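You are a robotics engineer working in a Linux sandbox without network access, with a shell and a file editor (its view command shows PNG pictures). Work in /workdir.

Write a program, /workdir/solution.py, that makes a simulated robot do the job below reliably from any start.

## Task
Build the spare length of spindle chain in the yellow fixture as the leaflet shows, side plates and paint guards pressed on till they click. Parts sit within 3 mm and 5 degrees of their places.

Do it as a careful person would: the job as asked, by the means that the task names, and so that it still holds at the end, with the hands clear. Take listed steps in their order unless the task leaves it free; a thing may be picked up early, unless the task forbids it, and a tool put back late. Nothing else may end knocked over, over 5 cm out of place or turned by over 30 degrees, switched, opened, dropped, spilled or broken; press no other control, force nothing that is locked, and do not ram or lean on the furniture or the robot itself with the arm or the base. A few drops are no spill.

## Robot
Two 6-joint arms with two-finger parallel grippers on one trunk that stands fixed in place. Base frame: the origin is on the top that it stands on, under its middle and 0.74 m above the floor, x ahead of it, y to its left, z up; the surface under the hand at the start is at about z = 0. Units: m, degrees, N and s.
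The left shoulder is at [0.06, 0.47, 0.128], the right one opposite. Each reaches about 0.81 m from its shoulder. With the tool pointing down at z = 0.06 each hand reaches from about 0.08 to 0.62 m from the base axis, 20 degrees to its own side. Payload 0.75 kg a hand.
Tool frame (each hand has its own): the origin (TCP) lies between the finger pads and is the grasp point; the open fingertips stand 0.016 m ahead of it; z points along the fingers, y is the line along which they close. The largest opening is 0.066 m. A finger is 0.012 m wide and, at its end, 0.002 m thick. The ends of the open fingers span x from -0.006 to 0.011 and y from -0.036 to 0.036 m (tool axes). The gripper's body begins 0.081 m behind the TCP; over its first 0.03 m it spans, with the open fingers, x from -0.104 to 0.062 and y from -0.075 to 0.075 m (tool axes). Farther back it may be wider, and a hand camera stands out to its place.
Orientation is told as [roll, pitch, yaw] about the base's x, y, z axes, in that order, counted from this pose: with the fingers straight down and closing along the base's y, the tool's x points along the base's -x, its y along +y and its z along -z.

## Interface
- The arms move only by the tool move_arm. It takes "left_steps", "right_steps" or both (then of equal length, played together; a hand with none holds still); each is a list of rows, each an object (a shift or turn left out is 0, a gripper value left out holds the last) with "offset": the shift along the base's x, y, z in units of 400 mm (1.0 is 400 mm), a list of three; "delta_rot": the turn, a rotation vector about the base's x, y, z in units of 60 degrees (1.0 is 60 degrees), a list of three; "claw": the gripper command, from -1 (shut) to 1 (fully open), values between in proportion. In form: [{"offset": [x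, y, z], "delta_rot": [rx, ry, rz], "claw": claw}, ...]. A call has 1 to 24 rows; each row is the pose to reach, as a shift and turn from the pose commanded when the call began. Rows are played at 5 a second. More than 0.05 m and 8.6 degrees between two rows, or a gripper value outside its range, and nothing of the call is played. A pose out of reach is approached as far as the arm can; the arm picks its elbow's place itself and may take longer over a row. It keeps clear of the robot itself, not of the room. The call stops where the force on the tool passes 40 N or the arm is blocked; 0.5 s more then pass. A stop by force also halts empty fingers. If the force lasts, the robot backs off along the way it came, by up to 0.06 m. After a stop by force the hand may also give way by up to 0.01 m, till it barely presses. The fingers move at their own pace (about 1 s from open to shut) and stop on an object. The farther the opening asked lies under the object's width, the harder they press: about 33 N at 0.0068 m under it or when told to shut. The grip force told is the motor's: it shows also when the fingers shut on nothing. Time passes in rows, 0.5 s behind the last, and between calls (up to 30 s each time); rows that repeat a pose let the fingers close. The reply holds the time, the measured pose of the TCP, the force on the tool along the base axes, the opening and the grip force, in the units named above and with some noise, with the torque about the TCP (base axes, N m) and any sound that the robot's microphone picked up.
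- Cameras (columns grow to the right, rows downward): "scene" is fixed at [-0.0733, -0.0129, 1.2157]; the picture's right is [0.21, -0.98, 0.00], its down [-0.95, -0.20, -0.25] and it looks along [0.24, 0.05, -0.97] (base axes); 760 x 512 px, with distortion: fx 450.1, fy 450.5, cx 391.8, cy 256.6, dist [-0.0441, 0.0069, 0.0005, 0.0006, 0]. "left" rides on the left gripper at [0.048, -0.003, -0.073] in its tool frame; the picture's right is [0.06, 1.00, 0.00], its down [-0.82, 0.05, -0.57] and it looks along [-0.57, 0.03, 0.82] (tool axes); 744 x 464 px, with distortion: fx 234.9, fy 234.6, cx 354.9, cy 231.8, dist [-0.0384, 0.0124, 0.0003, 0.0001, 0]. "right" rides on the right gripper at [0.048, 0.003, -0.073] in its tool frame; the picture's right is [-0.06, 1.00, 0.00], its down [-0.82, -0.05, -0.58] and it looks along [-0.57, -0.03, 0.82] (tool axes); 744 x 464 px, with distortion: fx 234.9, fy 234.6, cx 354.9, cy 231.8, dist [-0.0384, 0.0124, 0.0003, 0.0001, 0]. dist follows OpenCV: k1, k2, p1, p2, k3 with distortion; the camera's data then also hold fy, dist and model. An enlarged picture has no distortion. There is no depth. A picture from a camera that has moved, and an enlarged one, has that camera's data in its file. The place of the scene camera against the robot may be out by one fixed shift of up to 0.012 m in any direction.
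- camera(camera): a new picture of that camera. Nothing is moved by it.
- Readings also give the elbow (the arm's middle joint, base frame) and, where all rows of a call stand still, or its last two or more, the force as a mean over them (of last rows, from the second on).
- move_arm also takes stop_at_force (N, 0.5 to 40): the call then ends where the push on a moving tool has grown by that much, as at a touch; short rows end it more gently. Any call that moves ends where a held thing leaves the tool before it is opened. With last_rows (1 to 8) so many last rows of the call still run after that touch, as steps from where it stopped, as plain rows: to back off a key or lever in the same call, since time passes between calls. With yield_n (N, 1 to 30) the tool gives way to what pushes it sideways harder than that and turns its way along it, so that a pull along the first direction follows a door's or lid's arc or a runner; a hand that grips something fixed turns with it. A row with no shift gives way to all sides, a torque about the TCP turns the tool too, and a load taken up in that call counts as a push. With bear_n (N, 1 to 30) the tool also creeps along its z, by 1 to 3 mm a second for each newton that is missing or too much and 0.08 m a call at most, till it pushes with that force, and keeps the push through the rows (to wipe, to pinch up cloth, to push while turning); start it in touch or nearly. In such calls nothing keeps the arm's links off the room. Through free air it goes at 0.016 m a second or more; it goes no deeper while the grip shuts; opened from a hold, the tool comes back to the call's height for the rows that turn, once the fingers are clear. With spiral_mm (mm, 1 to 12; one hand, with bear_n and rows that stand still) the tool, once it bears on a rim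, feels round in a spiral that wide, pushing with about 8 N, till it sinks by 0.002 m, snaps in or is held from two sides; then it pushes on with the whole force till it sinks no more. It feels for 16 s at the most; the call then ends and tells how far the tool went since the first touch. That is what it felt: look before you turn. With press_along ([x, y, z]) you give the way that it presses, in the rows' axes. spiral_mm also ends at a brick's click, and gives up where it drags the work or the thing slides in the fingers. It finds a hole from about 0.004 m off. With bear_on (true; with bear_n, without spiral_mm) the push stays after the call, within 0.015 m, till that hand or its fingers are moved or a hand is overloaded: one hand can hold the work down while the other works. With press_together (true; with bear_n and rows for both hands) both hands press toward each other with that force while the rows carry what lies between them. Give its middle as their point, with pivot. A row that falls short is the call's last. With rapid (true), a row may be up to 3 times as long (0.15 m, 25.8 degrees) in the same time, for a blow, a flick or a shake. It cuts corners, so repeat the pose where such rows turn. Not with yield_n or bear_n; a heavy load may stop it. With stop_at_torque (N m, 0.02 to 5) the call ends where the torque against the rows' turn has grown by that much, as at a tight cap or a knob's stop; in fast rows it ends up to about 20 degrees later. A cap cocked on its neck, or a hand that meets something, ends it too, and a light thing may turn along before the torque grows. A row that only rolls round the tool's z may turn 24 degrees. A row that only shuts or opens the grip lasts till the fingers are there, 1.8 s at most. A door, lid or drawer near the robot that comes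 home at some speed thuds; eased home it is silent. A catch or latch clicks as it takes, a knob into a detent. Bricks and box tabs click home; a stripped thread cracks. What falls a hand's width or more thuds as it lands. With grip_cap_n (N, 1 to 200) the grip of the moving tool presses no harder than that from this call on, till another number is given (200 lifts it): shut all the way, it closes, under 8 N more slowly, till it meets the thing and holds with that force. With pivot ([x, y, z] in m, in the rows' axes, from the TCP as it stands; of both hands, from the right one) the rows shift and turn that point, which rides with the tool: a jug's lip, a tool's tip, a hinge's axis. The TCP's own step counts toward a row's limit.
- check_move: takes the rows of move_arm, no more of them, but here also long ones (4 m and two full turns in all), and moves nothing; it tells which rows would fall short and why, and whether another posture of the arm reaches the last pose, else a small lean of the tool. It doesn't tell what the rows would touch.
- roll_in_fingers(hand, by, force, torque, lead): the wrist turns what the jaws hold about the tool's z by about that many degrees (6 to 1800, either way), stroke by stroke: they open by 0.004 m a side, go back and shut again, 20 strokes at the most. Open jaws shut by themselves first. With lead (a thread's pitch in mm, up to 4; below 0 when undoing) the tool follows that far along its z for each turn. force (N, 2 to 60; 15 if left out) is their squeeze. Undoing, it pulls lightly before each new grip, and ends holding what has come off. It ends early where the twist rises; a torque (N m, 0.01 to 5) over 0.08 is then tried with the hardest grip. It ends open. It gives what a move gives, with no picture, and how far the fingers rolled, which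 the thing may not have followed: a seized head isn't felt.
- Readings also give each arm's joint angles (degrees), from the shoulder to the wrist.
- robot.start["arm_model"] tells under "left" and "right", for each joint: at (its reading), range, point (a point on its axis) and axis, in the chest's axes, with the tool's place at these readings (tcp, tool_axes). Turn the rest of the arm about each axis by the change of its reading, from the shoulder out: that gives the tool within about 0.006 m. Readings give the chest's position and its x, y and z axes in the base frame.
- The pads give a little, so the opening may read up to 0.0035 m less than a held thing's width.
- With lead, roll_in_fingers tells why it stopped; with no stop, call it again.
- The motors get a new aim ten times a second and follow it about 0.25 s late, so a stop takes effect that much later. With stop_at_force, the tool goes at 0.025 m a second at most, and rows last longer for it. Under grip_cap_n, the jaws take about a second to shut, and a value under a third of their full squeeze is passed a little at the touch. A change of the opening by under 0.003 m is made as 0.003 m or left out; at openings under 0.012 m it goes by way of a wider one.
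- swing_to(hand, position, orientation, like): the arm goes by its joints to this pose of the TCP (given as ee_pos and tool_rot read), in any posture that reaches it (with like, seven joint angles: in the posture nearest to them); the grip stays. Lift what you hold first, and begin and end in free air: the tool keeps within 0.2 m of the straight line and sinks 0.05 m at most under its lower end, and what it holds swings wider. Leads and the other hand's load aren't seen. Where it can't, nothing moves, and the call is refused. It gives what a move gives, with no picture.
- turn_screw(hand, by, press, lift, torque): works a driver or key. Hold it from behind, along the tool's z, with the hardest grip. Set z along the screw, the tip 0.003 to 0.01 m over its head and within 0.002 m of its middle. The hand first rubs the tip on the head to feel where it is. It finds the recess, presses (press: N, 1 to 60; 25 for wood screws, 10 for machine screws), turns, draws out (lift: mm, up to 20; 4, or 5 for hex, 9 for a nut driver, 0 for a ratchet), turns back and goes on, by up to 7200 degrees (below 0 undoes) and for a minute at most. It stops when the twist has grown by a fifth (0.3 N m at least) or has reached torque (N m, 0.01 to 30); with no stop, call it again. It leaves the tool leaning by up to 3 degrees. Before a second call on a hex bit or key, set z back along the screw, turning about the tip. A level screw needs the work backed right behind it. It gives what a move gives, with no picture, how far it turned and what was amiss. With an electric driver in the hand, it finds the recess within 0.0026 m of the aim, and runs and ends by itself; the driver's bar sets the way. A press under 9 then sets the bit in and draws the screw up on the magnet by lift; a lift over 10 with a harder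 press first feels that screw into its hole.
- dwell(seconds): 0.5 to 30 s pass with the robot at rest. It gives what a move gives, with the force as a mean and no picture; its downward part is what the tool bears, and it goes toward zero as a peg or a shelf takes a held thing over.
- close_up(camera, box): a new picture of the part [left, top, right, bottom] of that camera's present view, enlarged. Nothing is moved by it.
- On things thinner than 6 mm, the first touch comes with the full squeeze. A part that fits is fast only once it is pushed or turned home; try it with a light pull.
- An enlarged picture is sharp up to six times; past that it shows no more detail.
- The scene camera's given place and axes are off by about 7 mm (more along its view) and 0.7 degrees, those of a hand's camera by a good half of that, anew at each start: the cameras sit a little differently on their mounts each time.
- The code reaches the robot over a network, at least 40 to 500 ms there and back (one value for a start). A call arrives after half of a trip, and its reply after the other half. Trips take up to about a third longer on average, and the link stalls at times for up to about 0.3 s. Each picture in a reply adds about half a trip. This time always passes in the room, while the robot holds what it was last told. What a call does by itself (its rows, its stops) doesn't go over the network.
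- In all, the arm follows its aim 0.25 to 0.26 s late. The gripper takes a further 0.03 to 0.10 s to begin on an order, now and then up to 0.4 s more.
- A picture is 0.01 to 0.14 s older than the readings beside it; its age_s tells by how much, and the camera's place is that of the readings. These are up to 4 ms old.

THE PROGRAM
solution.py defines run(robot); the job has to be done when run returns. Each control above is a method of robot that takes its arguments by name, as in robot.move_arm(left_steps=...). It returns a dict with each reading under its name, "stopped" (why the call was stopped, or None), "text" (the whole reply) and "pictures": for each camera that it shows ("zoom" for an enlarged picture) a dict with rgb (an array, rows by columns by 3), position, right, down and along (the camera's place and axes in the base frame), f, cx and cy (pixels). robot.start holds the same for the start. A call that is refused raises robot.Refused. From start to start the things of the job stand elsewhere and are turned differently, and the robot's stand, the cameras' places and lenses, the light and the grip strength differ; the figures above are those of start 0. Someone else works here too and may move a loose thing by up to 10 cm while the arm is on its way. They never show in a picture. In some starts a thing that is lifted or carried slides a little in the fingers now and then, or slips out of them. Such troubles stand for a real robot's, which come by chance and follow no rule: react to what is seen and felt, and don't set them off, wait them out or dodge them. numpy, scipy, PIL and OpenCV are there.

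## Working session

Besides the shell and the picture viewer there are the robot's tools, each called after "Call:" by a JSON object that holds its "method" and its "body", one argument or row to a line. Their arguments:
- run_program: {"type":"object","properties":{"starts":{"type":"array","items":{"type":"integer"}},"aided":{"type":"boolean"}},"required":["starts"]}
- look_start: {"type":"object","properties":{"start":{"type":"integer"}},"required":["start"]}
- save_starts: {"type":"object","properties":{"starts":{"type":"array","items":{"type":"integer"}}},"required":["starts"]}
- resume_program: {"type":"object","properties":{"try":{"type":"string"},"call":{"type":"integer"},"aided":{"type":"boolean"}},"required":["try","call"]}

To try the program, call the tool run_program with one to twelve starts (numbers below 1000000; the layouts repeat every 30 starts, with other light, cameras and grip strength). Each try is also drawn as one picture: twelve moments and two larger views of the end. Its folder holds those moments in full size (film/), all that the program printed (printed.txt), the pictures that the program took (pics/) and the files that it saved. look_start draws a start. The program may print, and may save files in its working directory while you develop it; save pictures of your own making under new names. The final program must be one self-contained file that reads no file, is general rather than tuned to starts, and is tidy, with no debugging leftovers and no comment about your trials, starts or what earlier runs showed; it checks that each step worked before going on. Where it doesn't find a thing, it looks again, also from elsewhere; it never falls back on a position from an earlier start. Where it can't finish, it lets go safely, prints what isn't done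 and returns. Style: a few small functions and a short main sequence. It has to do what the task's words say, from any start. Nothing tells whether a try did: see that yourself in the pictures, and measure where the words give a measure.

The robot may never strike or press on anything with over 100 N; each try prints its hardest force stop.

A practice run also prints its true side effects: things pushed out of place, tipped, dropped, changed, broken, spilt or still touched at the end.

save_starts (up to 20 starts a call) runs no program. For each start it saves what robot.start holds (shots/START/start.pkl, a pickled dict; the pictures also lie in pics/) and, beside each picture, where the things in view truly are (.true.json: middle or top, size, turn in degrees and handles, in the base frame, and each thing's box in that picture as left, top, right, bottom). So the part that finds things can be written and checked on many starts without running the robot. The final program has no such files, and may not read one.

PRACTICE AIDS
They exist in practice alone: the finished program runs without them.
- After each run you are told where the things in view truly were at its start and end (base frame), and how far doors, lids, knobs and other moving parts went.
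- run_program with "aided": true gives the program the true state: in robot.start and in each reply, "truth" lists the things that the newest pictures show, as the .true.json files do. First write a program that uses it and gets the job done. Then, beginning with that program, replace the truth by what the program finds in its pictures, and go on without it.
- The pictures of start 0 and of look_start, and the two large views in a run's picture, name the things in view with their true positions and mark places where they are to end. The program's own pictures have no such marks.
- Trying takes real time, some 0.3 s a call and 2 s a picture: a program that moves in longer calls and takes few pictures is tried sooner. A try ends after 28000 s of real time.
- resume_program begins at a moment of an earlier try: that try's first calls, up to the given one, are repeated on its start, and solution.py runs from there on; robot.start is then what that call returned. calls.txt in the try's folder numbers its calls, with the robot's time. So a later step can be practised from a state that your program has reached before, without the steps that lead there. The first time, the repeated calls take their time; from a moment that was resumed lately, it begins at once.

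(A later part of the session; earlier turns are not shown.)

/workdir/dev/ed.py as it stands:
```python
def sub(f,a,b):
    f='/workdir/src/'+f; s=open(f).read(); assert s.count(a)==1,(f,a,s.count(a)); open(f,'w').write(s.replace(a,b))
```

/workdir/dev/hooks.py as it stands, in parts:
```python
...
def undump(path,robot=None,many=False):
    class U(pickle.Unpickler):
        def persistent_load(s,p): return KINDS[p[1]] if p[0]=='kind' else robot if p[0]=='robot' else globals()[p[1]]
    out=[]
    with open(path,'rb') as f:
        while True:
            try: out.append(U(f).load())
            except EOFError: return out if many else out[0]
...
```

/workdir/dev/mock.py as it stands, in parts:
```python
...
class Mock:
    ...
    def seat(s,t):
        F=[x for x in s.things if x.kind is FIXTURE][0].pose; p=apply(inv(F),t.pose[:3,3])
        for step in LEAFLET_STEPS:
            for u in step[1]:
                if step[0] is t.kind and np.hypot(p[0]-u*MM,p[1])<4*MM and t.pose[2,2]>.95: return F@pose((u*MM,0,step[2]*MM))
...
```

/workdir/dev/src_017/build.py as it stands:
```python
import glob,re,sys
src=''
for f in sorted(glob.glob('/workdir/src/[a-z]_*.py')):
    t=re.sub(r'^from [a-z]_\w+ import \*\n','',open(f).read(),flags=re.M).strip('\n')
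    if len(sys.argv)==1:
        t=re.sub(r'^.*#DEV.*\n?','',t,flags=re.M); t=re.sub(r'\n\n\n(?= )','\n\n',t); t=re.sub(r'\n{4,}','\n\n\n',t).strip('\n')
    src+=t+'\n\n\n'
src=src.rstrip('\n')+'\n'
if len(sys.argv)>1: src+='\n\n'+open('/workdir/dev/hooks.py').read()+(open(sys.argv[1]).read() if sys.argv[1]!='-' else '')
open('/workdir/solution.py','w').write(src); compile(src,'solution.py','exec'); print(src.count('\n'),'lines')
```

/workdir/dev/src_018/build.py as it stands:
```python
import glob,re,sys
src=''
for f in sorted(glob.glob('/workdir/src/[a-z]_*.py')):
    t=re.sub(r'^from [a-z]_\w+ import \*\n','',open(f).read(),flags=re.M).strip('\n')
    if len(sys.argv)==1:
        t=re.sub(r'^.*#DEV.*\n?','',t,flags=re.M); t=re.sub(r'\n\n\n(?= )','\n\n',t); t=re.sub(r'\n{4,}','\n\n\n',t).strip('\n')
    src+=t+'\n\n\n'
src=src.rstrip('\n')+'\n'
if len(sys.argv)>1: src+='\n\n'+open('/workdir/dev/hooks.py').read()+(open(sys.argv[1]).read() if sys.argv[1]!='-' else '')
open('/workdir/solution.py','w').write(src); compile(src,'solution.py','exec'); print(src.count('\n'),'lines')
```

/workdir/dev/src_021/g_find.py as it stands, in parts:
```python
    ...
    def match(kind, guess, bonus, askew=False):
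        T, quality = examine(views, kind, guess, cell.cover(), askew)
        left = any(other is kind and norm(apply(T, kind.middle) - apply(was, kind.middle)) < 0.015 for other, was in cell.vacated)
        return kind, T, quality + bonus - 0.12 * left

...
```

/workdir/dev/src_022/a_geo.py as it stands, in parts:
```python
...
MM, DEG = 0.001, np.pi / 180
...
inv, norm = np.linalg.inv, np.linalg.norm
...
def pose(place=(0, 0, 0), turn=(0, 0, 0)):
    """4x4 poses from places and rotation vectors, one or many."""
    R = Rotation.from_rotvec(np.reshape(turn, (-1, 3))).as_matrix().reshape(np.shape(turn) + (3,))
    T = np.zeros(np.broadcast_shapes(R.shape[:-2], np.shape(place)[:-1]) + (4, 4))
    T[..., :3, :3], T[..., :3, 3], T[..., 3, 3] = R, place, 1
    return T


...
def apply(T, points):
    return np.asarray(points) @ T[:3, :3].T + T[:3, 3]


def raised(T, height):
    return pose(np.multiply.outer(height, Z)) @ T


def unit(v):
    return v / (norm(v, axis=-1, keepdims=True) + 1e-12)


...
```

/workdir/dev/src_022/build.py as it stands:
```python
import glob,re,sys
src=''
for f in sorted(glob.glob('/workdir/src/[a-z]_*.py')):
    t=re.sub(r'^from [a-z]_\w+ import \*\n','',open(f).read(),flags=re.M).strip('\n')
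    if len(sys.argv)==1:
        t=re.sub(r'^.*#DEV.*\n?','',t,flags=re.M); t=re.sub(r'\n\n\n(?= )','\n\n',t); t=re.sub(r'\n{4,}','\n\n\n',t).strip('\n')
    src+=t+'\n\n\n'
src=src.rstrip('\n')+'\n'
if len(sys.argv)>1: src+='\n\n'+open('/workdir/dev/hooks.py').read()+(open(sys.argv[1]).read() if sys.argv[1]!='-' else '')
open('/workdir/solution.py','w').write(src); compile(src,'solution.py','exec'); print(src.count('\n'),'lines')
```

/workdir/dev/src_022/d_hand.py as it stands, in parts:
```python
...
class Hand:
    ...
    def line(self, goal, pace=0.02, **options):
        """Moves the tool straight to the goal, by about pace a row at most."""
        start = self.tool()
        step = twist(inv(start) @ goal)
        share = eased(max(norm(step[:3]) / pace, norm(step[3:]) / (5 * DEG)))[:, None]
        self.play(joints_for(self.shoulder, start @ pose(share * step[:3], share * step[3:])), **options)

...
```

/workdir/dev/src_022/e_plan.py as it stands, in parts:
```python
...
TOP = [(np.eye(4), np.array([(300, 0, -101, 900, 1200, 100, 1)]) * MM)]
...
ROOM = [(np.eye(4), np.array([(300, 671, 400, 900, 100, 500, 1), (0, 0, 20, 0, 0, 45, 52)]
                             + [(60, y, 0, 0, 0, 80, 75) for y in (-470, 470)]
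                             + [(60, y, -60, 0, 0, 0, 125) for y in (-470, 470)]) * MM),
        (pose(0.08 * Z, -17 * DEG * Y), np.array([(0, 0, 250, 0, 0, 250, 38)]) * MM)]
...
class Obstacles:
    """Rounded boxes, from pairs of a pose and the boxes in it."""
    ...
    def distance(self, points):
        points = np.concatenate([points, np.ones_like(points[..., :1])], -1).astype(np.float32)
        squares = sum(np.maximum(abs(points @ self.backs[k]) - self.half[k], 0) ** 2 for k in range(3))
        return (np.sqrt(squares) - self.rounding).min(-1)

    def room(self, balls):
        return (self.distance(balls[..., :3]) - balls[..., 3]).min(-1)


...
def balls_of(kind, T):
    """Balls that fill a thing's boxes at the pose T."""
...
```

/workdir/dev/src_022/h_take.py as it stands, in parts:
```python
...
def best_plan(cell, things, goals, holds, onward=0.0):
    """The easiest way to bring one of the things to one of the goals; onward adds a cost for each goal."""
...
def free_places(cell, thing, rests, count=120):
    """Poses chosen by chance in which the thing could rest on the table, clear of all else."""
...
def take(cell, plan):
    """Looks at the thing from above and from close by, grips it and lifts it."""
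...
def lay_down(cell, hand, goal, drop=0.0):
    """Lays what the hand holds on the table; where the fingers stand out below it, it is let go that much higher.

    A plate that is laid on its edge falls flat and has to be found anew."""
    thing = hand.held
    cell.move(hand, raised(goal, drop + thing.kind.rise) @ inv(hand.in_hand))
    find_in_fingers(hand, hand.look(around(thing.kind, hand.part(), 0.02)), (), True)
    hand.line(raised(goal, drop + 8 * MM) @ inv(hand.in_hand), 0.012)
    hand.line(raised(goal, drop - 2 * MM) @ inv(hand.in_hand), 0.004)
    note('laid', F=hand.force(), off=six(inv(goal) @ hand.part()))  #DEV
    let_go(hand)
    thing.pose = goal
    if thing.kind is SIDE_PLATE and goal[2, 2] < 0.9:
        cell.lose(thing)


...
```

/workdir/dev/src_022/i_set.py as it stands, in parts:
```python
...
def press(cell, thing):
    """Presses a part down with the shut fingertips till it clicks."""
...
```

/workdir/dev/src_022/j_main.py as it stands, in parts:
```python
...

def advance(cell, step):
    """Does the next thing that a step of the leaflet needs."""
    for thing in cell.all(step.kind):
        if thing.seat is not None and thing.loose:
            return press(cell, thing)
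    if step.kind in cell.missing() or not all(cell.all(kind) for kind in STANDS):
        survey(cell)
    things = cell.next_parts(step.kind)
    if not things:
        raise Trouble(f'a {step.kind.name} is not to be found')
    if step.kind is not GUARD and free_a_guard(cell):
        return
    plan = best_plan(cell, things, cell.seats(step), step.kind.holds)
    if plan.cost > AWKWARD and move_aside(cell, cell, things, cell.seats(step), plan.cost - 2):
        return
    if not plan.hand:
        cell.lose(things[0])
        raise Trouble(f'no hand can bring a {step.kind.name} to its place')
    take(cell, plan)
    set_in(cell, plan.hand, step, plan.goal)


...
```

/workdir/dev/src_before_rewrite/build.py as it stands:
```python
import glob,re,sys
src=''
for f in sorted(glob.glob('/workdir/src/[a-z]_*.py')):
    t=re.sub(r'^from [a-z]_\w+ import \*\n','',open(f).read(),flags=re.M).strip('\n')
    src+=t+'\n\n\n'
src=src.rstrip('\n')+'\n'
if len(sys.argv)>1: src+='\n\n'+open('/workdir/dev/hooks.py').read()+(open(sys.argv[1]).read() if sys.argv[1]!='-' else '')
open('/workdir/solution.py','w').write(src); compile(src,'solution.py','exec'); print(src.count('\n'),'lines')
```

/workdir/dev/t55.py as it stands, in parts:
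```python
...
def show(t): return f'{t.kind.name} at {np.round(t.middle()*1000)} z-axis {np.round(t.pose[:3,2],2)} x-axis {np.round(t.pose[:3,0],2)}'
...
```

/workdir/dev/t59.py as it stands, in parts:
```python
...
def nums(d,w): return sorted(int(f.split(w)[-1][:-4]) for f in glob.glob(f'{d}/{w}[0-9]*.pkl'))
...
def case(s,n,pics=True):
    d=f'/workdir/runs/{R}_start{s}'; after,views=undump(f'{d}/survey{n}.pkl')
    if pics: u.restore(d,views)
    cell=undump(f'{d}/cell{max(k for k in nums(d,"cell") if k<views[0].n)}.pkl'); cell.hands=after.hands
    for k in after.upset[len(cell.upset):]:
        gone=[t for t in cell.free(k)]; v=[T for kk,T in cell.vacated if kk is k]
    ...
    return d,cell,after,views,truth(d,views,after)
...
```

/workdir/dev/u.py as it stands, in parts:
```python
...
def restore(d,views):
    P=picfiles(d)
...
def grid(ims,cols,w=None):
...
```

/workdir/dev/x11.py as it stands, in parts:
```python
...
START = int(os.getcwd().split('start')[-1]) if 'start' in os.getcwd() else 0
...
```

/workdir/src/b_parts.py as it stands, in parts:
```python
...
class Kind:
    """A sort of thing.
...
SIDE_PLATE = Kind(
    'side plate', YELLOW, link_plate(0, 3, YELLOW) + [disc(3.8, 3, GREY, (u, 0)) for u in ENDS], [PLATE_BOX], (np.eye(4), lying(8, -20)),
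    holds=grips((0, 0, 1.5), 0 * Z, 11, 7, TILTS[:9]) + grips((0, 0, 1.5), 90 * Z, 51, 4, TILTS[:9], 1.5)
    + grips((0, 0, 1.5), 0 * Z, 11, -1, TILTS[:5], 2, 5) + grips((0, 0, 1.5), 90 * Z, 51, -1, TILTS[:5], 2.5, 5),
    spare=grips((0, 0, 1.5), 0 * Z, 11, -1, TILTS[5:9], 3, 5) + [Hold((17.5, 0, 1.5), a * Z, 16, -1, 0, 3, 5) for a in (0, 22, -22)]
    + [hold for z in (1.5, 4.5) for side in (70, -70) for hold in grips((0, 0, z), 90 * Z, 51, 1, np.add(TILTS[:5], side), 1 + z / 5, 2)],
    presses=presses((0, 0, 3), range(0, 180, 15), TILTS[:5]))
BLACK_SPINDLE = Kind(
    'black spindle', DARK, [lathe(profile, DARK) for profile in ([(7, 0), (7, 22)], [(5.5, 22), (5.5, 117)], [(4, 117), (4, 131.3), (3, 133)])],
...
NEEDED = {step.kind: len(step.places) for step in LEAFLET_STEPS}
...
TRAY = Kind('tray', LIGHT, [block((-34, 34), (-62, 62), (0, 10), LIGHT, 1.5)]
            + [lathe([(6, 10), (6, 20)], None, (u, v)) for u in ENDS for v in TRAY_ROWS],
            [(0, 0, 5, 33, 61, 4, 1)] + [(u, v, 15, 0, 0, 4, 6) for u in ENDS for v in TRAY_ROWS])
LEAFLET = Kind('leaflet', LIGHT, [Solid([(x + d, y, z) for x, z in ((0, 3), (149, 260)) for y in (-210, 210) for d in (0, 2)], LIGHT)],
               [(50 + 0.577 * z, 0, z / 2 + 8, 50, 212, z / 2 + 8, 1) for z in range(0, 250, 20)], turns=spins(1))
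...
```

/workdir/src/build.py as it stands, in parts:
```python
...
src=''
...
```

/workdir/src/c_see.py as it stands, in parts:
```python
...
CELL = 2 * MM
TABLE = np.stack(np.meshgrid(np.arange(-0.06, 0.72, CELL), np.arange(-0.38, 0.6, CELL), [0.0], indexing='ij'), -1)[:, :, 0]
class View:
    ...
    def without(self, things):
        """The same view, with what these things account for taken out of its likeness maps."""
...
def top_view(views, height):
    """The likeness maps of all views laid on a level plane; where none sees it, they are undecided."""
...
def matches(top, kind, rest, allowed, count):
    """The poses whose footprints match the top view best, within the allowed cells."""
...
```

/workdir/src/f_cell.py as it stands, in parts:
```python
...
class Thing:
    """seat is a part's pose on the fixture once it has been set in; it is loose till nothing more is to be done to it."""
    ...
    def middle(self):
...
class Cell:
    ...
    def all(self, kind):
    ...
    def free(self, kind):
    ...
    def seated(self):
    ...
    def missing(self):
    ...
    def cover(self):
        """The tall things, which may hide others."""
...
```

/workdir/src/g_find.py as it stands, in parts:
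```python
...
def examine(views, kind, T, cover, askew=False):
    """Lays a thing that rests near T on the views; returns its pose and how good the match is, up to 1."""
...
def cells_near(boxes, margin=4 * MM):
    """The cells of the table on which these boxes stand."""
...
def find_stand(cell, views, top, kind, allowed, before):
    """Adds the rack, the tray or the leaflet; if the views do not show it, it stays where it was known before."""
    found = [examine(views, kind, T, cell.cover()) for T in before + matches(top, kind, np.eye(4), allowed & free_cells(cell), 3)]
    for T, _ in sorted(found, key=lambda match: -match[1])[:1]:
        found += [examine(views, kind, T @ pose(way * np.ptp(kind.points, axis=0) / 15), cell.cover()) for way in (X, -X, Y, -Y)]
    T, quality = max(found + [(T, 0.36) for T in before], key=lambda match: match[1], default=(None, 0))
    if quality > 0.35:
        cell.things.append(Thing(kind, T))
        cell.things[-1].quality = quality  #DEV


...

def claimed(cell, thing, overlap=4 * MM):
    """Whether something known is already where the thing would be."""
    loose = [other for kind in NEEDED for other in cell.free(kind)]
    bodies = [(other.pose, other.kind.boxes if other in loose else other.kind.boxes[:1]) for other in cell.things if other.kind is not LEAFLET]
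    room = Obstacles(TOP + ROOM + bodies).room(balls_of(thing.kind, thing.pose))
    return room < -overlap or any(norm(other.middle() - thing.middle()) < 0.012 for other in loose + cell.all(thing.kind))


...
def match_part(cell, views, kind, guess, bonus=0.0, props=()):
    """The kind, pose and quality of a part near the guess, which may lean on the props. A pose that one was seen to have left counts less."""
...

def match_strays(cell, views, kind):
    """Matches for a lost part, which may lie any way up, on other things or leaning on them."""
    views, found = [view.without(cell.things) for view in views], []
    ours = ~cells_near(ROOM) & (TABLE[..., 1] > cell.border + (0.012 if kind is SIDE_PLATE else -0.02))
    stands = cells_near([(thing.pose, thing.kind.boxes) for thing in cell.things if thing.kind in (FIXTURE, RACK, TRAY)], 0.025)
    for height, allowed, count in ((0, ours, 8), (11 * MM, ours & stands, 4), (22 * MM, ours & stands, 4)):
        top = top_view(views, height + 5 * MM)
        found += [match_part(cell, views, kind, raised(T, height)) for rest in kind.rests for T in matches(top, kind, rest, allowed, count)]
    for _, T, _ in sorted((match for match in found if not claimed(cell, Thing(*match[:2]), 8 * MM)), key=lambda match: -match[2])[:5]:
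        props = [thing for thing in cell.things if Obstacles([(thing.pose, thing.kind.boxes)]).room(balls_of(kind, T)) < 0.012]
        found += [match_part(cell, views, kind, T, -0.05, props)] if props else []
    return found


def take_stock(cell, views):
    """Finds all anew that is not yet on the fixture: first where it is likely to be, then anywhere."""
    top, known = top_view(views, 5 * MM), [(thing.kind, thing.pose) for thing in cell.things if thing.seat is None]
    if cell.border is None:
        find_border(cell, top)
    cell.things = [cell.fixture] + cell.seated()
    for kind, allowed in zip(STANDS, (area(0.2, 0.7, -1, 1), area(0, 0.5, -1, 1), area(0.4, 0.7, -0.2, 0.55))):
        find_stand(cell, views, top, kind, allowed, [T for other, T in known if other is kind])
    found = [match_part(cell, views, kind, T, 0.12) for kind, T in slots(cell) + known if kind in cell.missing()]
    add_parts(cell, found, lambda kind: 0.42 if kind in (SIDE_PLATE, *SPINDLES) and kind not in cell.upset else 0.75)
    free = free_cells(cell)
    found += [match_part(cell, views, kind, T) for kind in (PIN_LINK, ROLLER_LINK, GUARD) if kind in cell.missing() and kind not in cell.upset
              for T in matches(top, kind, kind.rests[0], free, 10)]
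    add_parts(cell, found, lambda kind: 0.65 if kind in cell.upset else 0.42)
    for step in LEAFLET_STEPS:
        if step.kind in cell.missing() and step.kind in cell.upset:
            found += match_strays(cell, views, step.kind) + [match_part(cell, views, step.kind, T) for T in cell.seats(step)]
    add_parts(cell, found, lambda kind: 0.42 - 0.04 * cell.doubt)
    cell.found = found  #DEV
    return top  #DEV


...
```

```bash
cd /workdir && rm -f pics/m.png; (timeout 500 python3 dev/t59.py 47:478 38:517 14:533 > /tmp/a.txt 2>&1 &) ; timeout 500 python3 dev/t59.py -p 49:153 1:178 41:466; sleep 5; cat /tmp/a.txt
```

```text
49:153 10 views 34s ['pin @[200.   5.  23.] size[51. 16. 46.] MISSING']
     0.27 [ 385. -311.   17.] up-0.10  
     0.26 [ 450. -168.   16.] up-0.10  
     0.25 [ 448. -168.   28.] up-0.10  
     0.25 [ 393. -311.   16.] up-0.07  claimed
     0.24 [ 453. -124.   28.] up-0.10  
1:178 10 views 39s ['pin @[220.  28.  12.] size[51. 16. 46.] MISSING']
     0.49 [277.  70.  -2.] up-0.43  claimed
     0.43 [277.  47.   2.] up-0.41  claimed
     0.40 [277.  80.   4.] up-0.40  claimed
     0.40 [276. 107.   1.] up-0.37  claimed
     0.37 [274.  68.   6.] up-0.11  claimed
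41:466 10 views 27s ['side@[246. -68.  17.] size[51. 16.  3.] MISSING']
     0.85 [ 176. -259.   22.] up1.00 USED claimed
     0.82 [ 176. -256.   27.] up1.00  claimed
     0.71 [ 268. -258.   21.] up1.00 USED claimed
     0.69 [ 268. -250.   27.] up1.00  claimed
     0.65 [ 134. -298.    5.] up0.94 USED claimed
47:478 10 views 25s ['side@[ 181. -216.   12.] size[51. 16.  3.] MISSING']
     0.88 [ 231. -213.    1.] up1.00 USED claimed
     0.73 [ 180. -214.   12.] up1.00  claimed
     0.63 [ 178. -219.    2.] up1.00  claimed
     0.58 [ 183. -212.   19.] up0.34  claimed
     0.56 [521. 302.   9.] up0.34 USED claimed
38:517 10 views 28s ['side@[ 271. -267.   22.] size[51. 16.  3.] MISSING']
     0.75 [ 224. -267.   25.] up1.00 USED claimed
     0.68 [ 503. -284.   22.] up0.11 USED claimed
     0.66 [ 496. -278.   31.] up0.34  
     0.64 [ 269. -265.   25.] up1.00  
     0.61 [ 495. -285.   20.] up0.34  claimed
14:533 10 views 27s ['side@[ 256. -265.   22.] size[51. 16.  3.] err[-3. -4. -9.] q0.70 up1.00']
     0.78 [ 211. -281.   21.] up1.00 USED claimed
     0.70 [ 253. -269.   13.] up1.00 USED claimed
     0.62 [ 254. -264.   22.] up1.00  claimed
     0.56 [ 257. -281.    9.] up0.56  claimed
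     0.54 [ 253. -275.    2.] up1.00  claimed
```

View /workdir/pics/m.png

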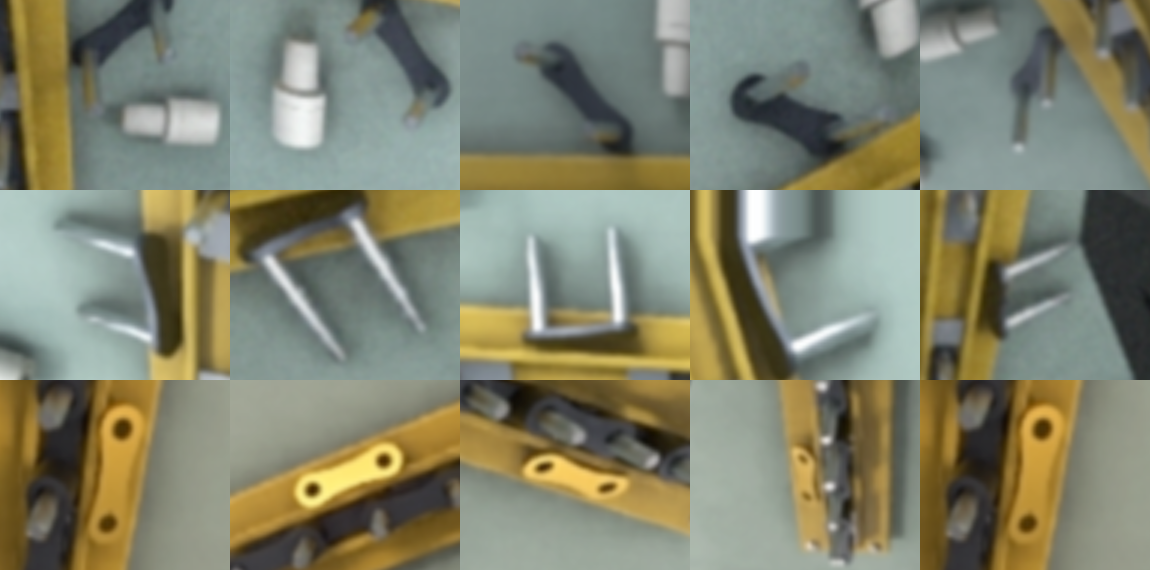

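```bash
cd /workdir && cat dev/t61.py; cat dev/sol.py 2>/dev/null | head -20; head -20 dev/t55.py
```

```text
import sys; sys.path.insert(0,'/workdir/dev')
from t59 import *
ims=[]
for a in sys.argv[1:]:
    s,n=a.split(':'); d,cell,after,views,tr=case(s,int(n)); kind=after.upset[-1]
    cs=[c for name,c,t in tr if name==kind.name and not any(norm(x.middle()-c)<.008 for x in cell.seated())]
    c=max(cs,key=lambda c:min([norm(t.middle()-c) for t in after.free(kind)]+[1]))
    i,j=np.unravel_index(norm(TABLE-c*(1,1,0),axis=2).argmin(),TABLE.shape[:2]); vs=[v.without(after.things) for v in views]
    for V,h in ((views,5),(vs,5),(vs,16),(vs,27)):
        ims.append(cv2.resize((top_view(V,h*MM)[i-35:i+35,j-35:j+35]*255).clip(0,255).astype(np.uint8),None,fx=4,fy=4,interpolation=0))
u.grid(ims,4)
"""offline planning test: t55.py RUN:START[:CALL] ..."""
import sys,os,glob,time,subprocess,importlib.util
import numpy as np
def module():
    src=''
    import re
    for f in sorted(glob.glob('/workdir/src/[a-z]_*.py')): src+=re.sub(r'^from [a-z]_\w+ import \*\n','',open(f).read(),flags=re.M)+'\n\n'
    p='/tmp/sol_%d.py'%os.getpid(); open(p,'w').write(src+open('/workdir/dev/hooks.py').read())
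    sp=importlib.util.spec_from_file_location('sol',p); M=importlib.util.module_from_spec(sp); sys.modules['sol']=M; sp.loader.exec_module(M); return M
M=module()
def cell_of(a):
    r,s,*c=a.split(':'); d=f'/workdir/runs/{r}_start{s}'
    n=int(c[0]) if c else sorted(int(f.split('cell')[-1][:-4]) for f in glob.glob(d+'/cell*.pkl'))[-2]
    cell=M.undump(f'{d}/cell{n}.pkl'); cell.doubt=0.0; return cell
def show(t): return f'{t.kind.name} at {np.round(t.middle()*1000)} z-axis {np.round(t.pose[:3,2],2)} x-axis {np.round(t.pose[:3,0],2)}'
def play(cell,step,verbose=True):
    """follows the plans as if they worked; returns the list of (what,cost)"""
    out=[]
    for k in range(5):
        things=cell.next_parts(step.kind)
```

```bash
cd /workdir && cat > dev/t62.py <<'E'
"""scores of fits started at the true place with each rest and 12 turns"""
import sys; sys.path.insert(0,'/workdir/dev')
from t59 import *
for a in sys.argv[1:]:
    s,n=a.split(':'); d,cell,after,views,tr=case(s,int(n)); kind=after.upset[-1]
    cs=[c for name,c,t in tr if name==kind.name and not any(norm(x.middle()-c)<.008 for x in cell.seated())]
    c=max(cs,key=lambda c:min([norm(t.middle()-c) for t in after.free(kind)]+[1]))
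    vs=[v.without(after.things) for v in views]; near=norm(TABLE-c*(1,1,0),axis=2)<.03
    for h in (0,11,22):
        top=top_view(vs,(h+5)*MM)
        for r,rest in enumerate(kind.rests):
            for own in (0,1):
                t=top*np.float32(kind.shades) if own else top
                for T in matches(t,kind,rest,near,1):
                    T=raised(T,h*MM); k,T1,q=match_part(after,vs,kind,T)
                    props=[t for t in after.things if Obstacles([(t.pose,t.kind.boxes)]).room(balls_of(kind,T1))<.012]
                    k,T2,q2=match_part(after,vs,kind,T1,0,props) if props else (k,T1,q)
                    print(a,h,r,own,np.round((apply(T,kind.middle)-c)*1000),'q%.2f'%q,np.round((apply(T1,kind.middle)-c)*1000),'askew q%.2f'%q2,np.round((apply(T2,kind.middle)-c)*1000),'up%.2f'%T2[2,2],claimed(after,Thing(kind,T2)))
E
timeout 550 python3 dev/t62.py 49:153 1:178 41:466
```

```text
49:153 0 1 0 [-10.  21. -17.] q0.13 [-11.  18. -18.] askew q0.21 [-11.  20. -21.] up0.02 True
49:153 0 1 1 [-10.  21. -17.] q0.13 [-11.  18. -18.] askew q0.21 [-11.  20. -21.] up0.02 True
1:178 22 1 1 [-2.  4. 16.] q0.24 [-2.  4. 14.] askew q0.36 [-2. -0.  0.] up-0.24 True
```

```bash
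cd /workdir && cat > /tmp/t.py <<'E'
import sys; sys.path.insert(0,'/workdir/dev')
from t59 import *
d,cell,after,views,tr=case('47',478); take_stock(cell,views)
for t in cell.things:
    if t.kind in (SIDE_PLATE,TRAY): print(show(t),getattr(t,'quality',0),t.seat is not None)
for k,T,q in sorted([f for f in cell.found if f[0] is SIDE_PLATE],key=lambda f:-f[2])[:6]:
    print('%.2f'%q,np.round(apply(T,k.middle)*1000,1),T[:3,2],[(t.kind.name,round(float(Obstacles([(t.pose,t.kind.boxes[:1])]).room(balls_of(k,T)))*1000,2)) for t in cell.things if Obstacles([(t.pose,t.kind.boxes[:1])]).room(balls_of(k,T))<0])
print([(n,np.round(c*1000)) for n,c,t in tr if 'plate' in n or 'tray' in n])
E
timeout 500 python3 /tmp/t.py
```

```text
side plate at [260. -80.  35.] z-axis [0. 0. 1.] x-axis [0. 1. 0.] 0.7252138291880627 True
tray at [ 153. -221.   12.] z-axis [-0.02 -0.07  1.  ] x-axis [-0.1   0.99  0.07] 0.7368848816416953 False
side plate at [ 231. -213.    1.] z-axis [-0. -0.  1.] x-axis [-0.1   0.99  0.  ] 0.8752037200552413 False
side plate at [521. 302.   9.] z-axis [ 0.86 -0.39  0.34] x-axis [0.41 0.91 0.  ] 0.563520841289539 False
0.88 [ 231.3 -212.7    1.4] [-0. -0.  1.] [('side plate', -4.5)]
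0.73 [ 180.4 -214.1   12.2] [-0. -0.  1.] [('tray', -4.0)]
0.65 [ 176.7 -214.8    8.7] [0.99 0.08 0.11] [('tray', -4.0)]
0.64 [ 177.4 -214.3    9.6] [0.99 0.09 0.13] [('tray', -4.0)]
0.63 [ 177.6 -218.9    2.1] [-0.  0.  1.] [('tray', -4.0)]
0.60 [ 179.1 -215.5    8.6] [0.93 0.09 0.34] [('tray', -4.0)]
[('side plate', array([260., -81.,  35.])), ('side plate', array([ 181., -216.,   12.])), ('side plate', array([ 233., -213.,    2.]))]
```

```bash
cd /workdir && cp -r src dev/src_022b && cat > /tmp/t.py <<'E'
import sys; sys.path.insert(0,'/workdir/dev')
from t59 import *
ims=[]
for s,n in (('41',466),('47',478),('38',517)):
    d,cell,after,views,tr=case(s,n); top=top_view(views,0.0); im=(top*255).clip(0,255).astype(np.uint8)[::-1,::-1].copy()
    j=len(TABLE[0])-1-int(round((after.border-TABLE[0,0,1])/CELL)); im[::8,j]=255; ims.append(im); print(after.border,[show(t) for t in after.all(LEAFLET)])
u.grid(ims,3)
E
rm -f pics/m.png; timeout 500 python3 /tmp/t.py
```

```text
-0.29599999999999993 ['leaflet at [578. 209. 133.] z-axis [-0.  0.  1.] x-axis [ 1.   -0.01  0.  ]']
-0.29599999999999993 ['leaflet at [564. 201. 134.] z-axis [-0.02 -0.    1.  ] x-axis [1.   0.06 0.02]']
-0.29799999999999993 ['leaflet at [577. 180. 130.] z-axis [0.02 0.01 1.  ] x-axis [ 1.   -0.03 -0.01]']
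```

View /workdir/pics/m.png

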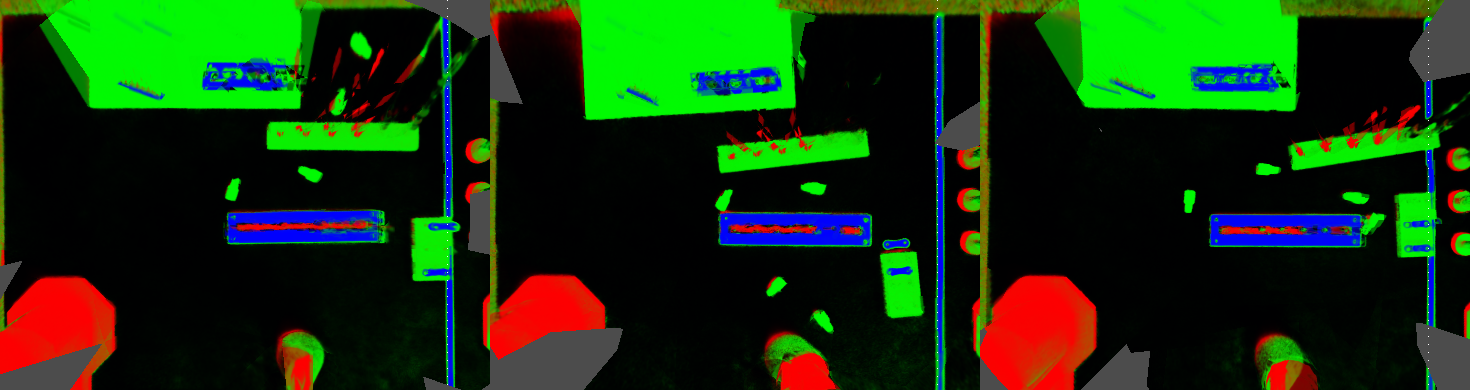

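```bash
cd /workdir && cat > /tmp/e.py <<'E'
import sys; sys.path.insert(0,'/workdir/dev')
from ed import sub
sub('src/a_geo.py','''def unit(v):''','''def levelled(T):
    """The pose on the table that is nearest to T."""
    return pose(T[:3, 3] * (1, 1, 0), np.arctan2(T[1, 0], T[0, 0]) * Z)


def unit(v):''')
sub('src/g_find.py','''found += [examine(views, kind, T @ pose(way * np.ptp(kind.points, axis=0) / 15), cell.cover()) for way in (X, -X, Y, -Y)]''',
 '''found += [examine(views, kind, levelled(T) @ pose(way * np.ptp(kind.points, axis=0) / 15), cell.cover()) for way in (X, -X, Y, -Y)]''')
sub('src/g_find.py','''[T for other, T in known if other is kind])''','''[levelled(T) for other, T in known if other is kind])''')
sub('src/g_find.py','''def claimed(cell, thing, overlap=4 * MM):
    """Whether something known is already where the thing would be."""''','''def claimed(cell, thing, slack=3 * MM):
    """Whether something known is already where the thing would be, even if that were higher by the slack."""''')
sub('src/g_find.py','''    room = Obstacles(TOP + ROOM + bodies).room(balls_of(thing.kind, thing.pose))
    return room < -overlap or any(''','''    room = Obstacles(TOP + ROOM + bodies).distance(balls_of(thing.kind, raised(thing.pose, slack))[:, :3]).min()
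    return room < -0.5 * MM or any(''')
sub('src/g_find.py','''    ours = ~cells_near(ROOM) & (''','''    ours = ~cells_near(ROOM + [(leaflet.pose, LEAFLET.boxes) for leaflet in cell.all(LEAFLET)], 0) & (''')
sub('src/g_find.py','''        found += [match_part(cell, views, kind, T, -0.05, props)] if props else []
    return found
''','''        found += [match_part(cell, views, kind, T, -0.05, props)] if props else []
    return [match for match in found if not like_the_line(cell, *match[:2])]
''')
sub('src/g_find.py','''def match_strays(''','''def like_the_line(cell, kind, T):
    """Whether a match may be no more than a stretch of the yellow line."""
    return kind is SIDE_PLATE and T[1, 3] < cell.border + 0.025 and abs(T[0, 0]) > 0.95


def match_strays(''')
sub('src/j_main.py','''def advance(cell, step):
    """Does the next thing that a step of the leaflet needs."""
    for thing in cell.all(step.kind):
        if thing.seat is not None and thing.loose:
            return press(cell, thing)
''','''def turn_over(cell, plate):
    """Takes a side plate off again and topples it onto its other face; tells whether there was a way to."""
    plan = best_plan(cell, [plate], free_places(cell, plate, ON_END), SIDE_PLATE.holds + SIDE_PLATE.spare)
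    if plan.hand:
        plate.seat = None
        take(cell, plan)
        lay_down(cell, plan.hand, plan.goal)
    return bool(plan.hand)


def advance(cell, step):
    """Does the next thing that a step of the leaflet needs. A plate that will not click after a fall may be upside down."""
    for thing in cell.all(step.kind):
        if thing.seat is not None and thing.loose:
            return thing.kind is SIDE_PLATE in cell.upset and cell.doubt >= 1 and turn_over(cell, thing) or press(cell, thing)
''')
sub('src/b_parts.py','''BLACK_SPINDLE = Kind(''','''ON_END = [pose(26 * MM * Z, 103 * DEG * Y)]
BLACK_SPINDLE = Kind(''')
sub('src/h_take.py','A plate that is laid on its edge falls flat','A plate that is stood on its edge or end falls flat')
E
python3 /tmp/e.py && cat > /tmp/t.py <<'E'
import sys; sys.path.insert(0,'/workdir/dev')
from t55 import *
from sol import *
for s in sys.argv[1:]:
    d=f'/workdir/runs/018_start{s}'
    for f in sorted(glob.glob(d+'/cell*.pkl'),key=lambda f:int(f.split('cell')[-1][:-4])):
        cell=undump(f); cell.doubt=1.0; cell.upset=[]
        p=[t for t in cell.all(SIDE_PLATE) if t.seat is not None and t.loose]
        if p:
            t0=time.time(); plan=best_plan(cell,p,free_places(cell,p[0],ON_END),SIDE_PLATE.holds+SIDE_PLATE.spare)
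            print(s,round(p[0].seat[0,3],3),'%.1f'%plan.cost,plan.hand and (plan.hand.side,(SIDE_PLATE.holds+SIDE_PLATE.spare).index(plan.hold)),'%.0fs'%(time.time()-t0))
E
timeout 550 python3 /tmp/t.py 1 2 6 7
```

```text
-0.29599999999999993 ['leaflet at [578. 209. 133.] z-axis [-0.  0.  1.] x-axis [ 1.   -0.01  0.  ]']
-0.29599999999999993 ['leaflet at [564. 201. 134.] z-axis [-0.02 -0.    1.  ] x-axis [1.   0.06 0.02]']
-0.29799999999999993 ['leaflet at [577. 180. 130.] z-axis [0.02 0.01 1.  ] x-axis [ 1.   -0.03 -0.01]']Traceback (most recent call last):
  File "/tmp/e.py", line 3, in <module>
    sub('src/a_geo.py','''def unit(v):''','''def levelled(T):
    ~~~^^^^^^^^^^^^^^^^^^^^^^^^^^^^^^^^^^^^^^^^^^^^^^^^^^^^^^
        """The pose on the table that is nearest to T."""
        ^^^^^^^^^^^^^^^^^^^^^^^^^^^^^^^^^^^^^^^^^^^^^^^^^
    ...<2 lines>...
    
    
    def unit(v):''')
    ^^^^^^^^^^^^^^^^
  File "/workdir/dev/ed.py", line 2, in sub
    f='/workdir/src/'+f; s=open(f).read(); assert s.count(a)==1,(f,a,s.count(a)); open(f,'w').write(s.replace(a,b))
                           ~~~~^^^
FileNotFoundError: [Errno 2] No such file or directory: '/workdir/src/src/a_geo.py'
```

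```bash
cd /workdir && sed -i "s#sub('src/#sub('#" /tmp/e.py && python3 /tmp/e.py; cat > /tmp/t.py <<'E'
import sys; sys.path.insert(0,'/workdir/dev')
from t55 import *
from sol import *
for s in sys.argv[1:]:
    d=f'/workdir/runs/018_start{s}'
    for f in sorted(glob.glob(d+'/cell*.pkl'),key=lambda f:int(f.split('cell')[-1][:-4])):
        cell=undump(f); cell.doubt=1.0; cell.upset=[]
        p=[t for t in cell.all(SIDE_PLATE) if t.seat is not None and t.loose]
        if p:
            t0=time.time(); plan=best_plan(cell,p,free_places(cell,p[0],ON_END),SIDE_PLATE.holds+SIDE_PLATE.spare)
            print(s,round(p[0].seat[0,3],3),'%.1f'%plan.cost,plan.hand and (plan.hand.side,(SIDE_PLATE.holds+SIDE_PLATE.spare).index(plan.hold)),'%.0fs'%(time.time()-t0))
E
timeout 550 python3 /tmp/t.py 1 2 6 7
```

```text
1 -0.07 3.9 ('right', 8) 1s
1 0.0 3.6 ('left', 8) 1s
1 0.07 3.6 ('left', 8) 1s
2 -0.07 4.4 ('right', 8) 1s
2 0.0 4.1 ('left', 8) 1s
2 0.07 3.6 ('left', 8) 1s
6 -0.07 4.3 ('right', 8) 1s
6 0.0 4.3 ('left', 8) 1s
6 0.07 4.0 ('left', 8) 1s
7 -0.07 3.9 ('right', 8) 1s
7 -0.0 3.4 ('right', 8) 1s
7 0.07 3.5 ('left', 8) 1s
```

```bash
cd /workdir && cat > /tmp/e.py <<'E'
import sys; sys.path.insert(0,'/workdir/dev')
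from ed import sub
sub('j_main.py','''            return thing.kind is SIDE_PLATE in cell.upset and cell.doubt >= 1 and turn_over(cell, thing) or press(cell, thing)
''','''            suspect = step.kind is SIDE_PLATE and step.kind in cell.upset and cell.doubt >= 1
            return suspect and turn_over(cell, thing) or press(cell, thing)
''')
E
python3 /tmp/e.py
cat > dev/t63.py <<'E'
"""first surveys again with the present finder: t63.py START ..."""
import sys; sys.path.insert(0,'/workdir/dev')
from t59 import *
for s in sys.argv[1:]:
    d=f'/workdir/runs/{R}_start{s}'; n=nums(d,'survey')[0]; cell,views=undump(f'{d}/survey{n}.pkl'); u.restore(d,views)
    old=list(cell.things); cell.things=[cell.fixture]; cell.border=None; t0=time.time(); take_stock(cell,views)
    far=[(t.kind.name,np.round(t.middle()*1000)) for t in cell.things if min([norm(t.middle()-o.middle()) for o in old if o.kind is t.kind]+[1])>.004]
    print(s,'%.0fs'%(time.time()-t0),'missing',[k.name for k in cell.missing()],'differs',far,'minq',{k.name[:3]:round(float(min(t.quality for t in cell.all(k))),2) for k in NEEDED if cell.all(k)})
E
(timeout 560 python3 dev/t63.py 1 10 14 32 34 35 36 38 41 43 47 49 > /tmp/a.txt 2>&1 &) ; timeout 560 python3 dev/t59.py 47:478 38:517 14:533 14:435 10:355 10:422 43:378 41:429 34:320 36:199 41:117 35:99 ; sleep 5; cat /tmp/a.txt
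```

```text
47:478 10 views 31s OK
38:517 10 views 17s OK
14:533 10 views 27s ['side@[ 256. -265.   22.] size[51. 16.  3.] err[-3. -4. -9.] q0.70 up1.00']
     0.78 [ 211. -281.   21.] up1.00 USED claimed
     0.70 [ 253. -269.   13.] up1.00 USED claimed
     0.62 [ 253. -264.   22.] up1.00  claimed
     0.57 [ 257. -281.    9.] up0.56  claimed
     0.54 [ 253. -275.    2.] up1.00  claimed
14:435 10 views 16s OK
10:355 10 views 16s OK
10:422 10 views 16s OK
43:378 10 views 15s OK
41:429 10 views 16s OK
34:320 10 views 40s OK
36:199 10 views 35s OK
41:117 10 views 32s OK
35:99 10 views 32s ['pin @[200. -87.   6.] size[51. 16. 46.] err[3. 4. 0.] q0.51 up-0.11']
     0.84 [132. 232.  23.] up1.00 USED claimed
     0.75 [416.  67.  23.] up1.00 USED claimed
     0.52 [244. -88.   2.] up-0.29  claimed
     0.51 [203. -83.   6.] up-0.11 USED claimed
     0.40 [204. -84.  15.] up-0.11  claimed
1 25s missing [] differs [] minq {'pin': 0.63, 'rol': 0.71, 'sid': 0.85, 'sil': 0.57, 'bla': 0.83, 'pai': 0.71}
10 23s missing [] differs [] minq {'pin': 0.68, 'rol': 0.75, 'sid': 0.76, 'sil': 0.63, 'bla': 0.86, 'pai': 0.72}
14 23s missing [] differs [] minq {'pin': 0.62, 'rol': 0.7, 'sid': 0.81, 'sil': 0.54, 'bla': 0.9, 'pai': 0.78}
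32 20s missing [] differs [] minq {'pin': 0.65, 'rol': 0.71, 'sid': 0.8, 'sil': 0.53, 'bla': 0.8, 'pai': 0.61}
34 20s missing [] differs [] minq {'pin': 0.68, 'rol': 0.71, 'sid': 0.77, 'sil': 0.56, 'bla': 0.86, 'pai': 0.77}
35 20s missing [] differs [] minq {'pin': 0.67, 'rol': 0.74, 'sid': 0.79, 'sil': 0.64, 'bla': 0.94, 'pai': 0.64}
36 20s missing [] differs [] minq {'pin': 0.58, 'rol': 0.78, 'sid': 0.77, 'sil': 0.47, 'bla': 0.76, 'pai': 0.5}
38 21s missing [] differs [] minq {'pin': 0.63, 'rol': 0.74, 'sid': 0.78, 'sil': 0.6, 'bla': 0.65, 'pai': 0.69}
41 22s missing [] differs [] minq {'pin': 0.65, 'rol': 0.73, 'sid': 0.55, 'sil': 0.58, 'bla': 0.96, 'pai': 0.81}
43 21s missing [] differs [] minq {'pin': 0.67, 'rol': 0.72, 'sid': 0.81, 'sil': 0.62, 'bla': 0.96, 'pai': 0.74}
47 23s missing [] differs [] minq {'pin': 0.64, 'rol': 0.63, 'sid': 0.73, 'sil': 0.52, 'bla': 0.85, 'pai': 0.7}
49 20s missing ['paint guard'] differs [] minq {'pin': 0.44, 'rol': 0.55, 'sid': 0.59, 'sil': 0.51, 'bla': 0.47, 'pai': 0.58}
```

```bash
cd /workdir && python3 src/build.py - && timeout 575 python3 dev/mock.py 12 2>&1 | tail -8
```

```text
1695 lines
The chain is built.
mock 12 seated 20 snapped 7 sim 908s real 191s
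```

```bash
cd /workdir && cp -r src dev/src_023; df -h /workdir | tail -1
```

```text
/dev/vda        252G  4.1G   78G   6% /
```

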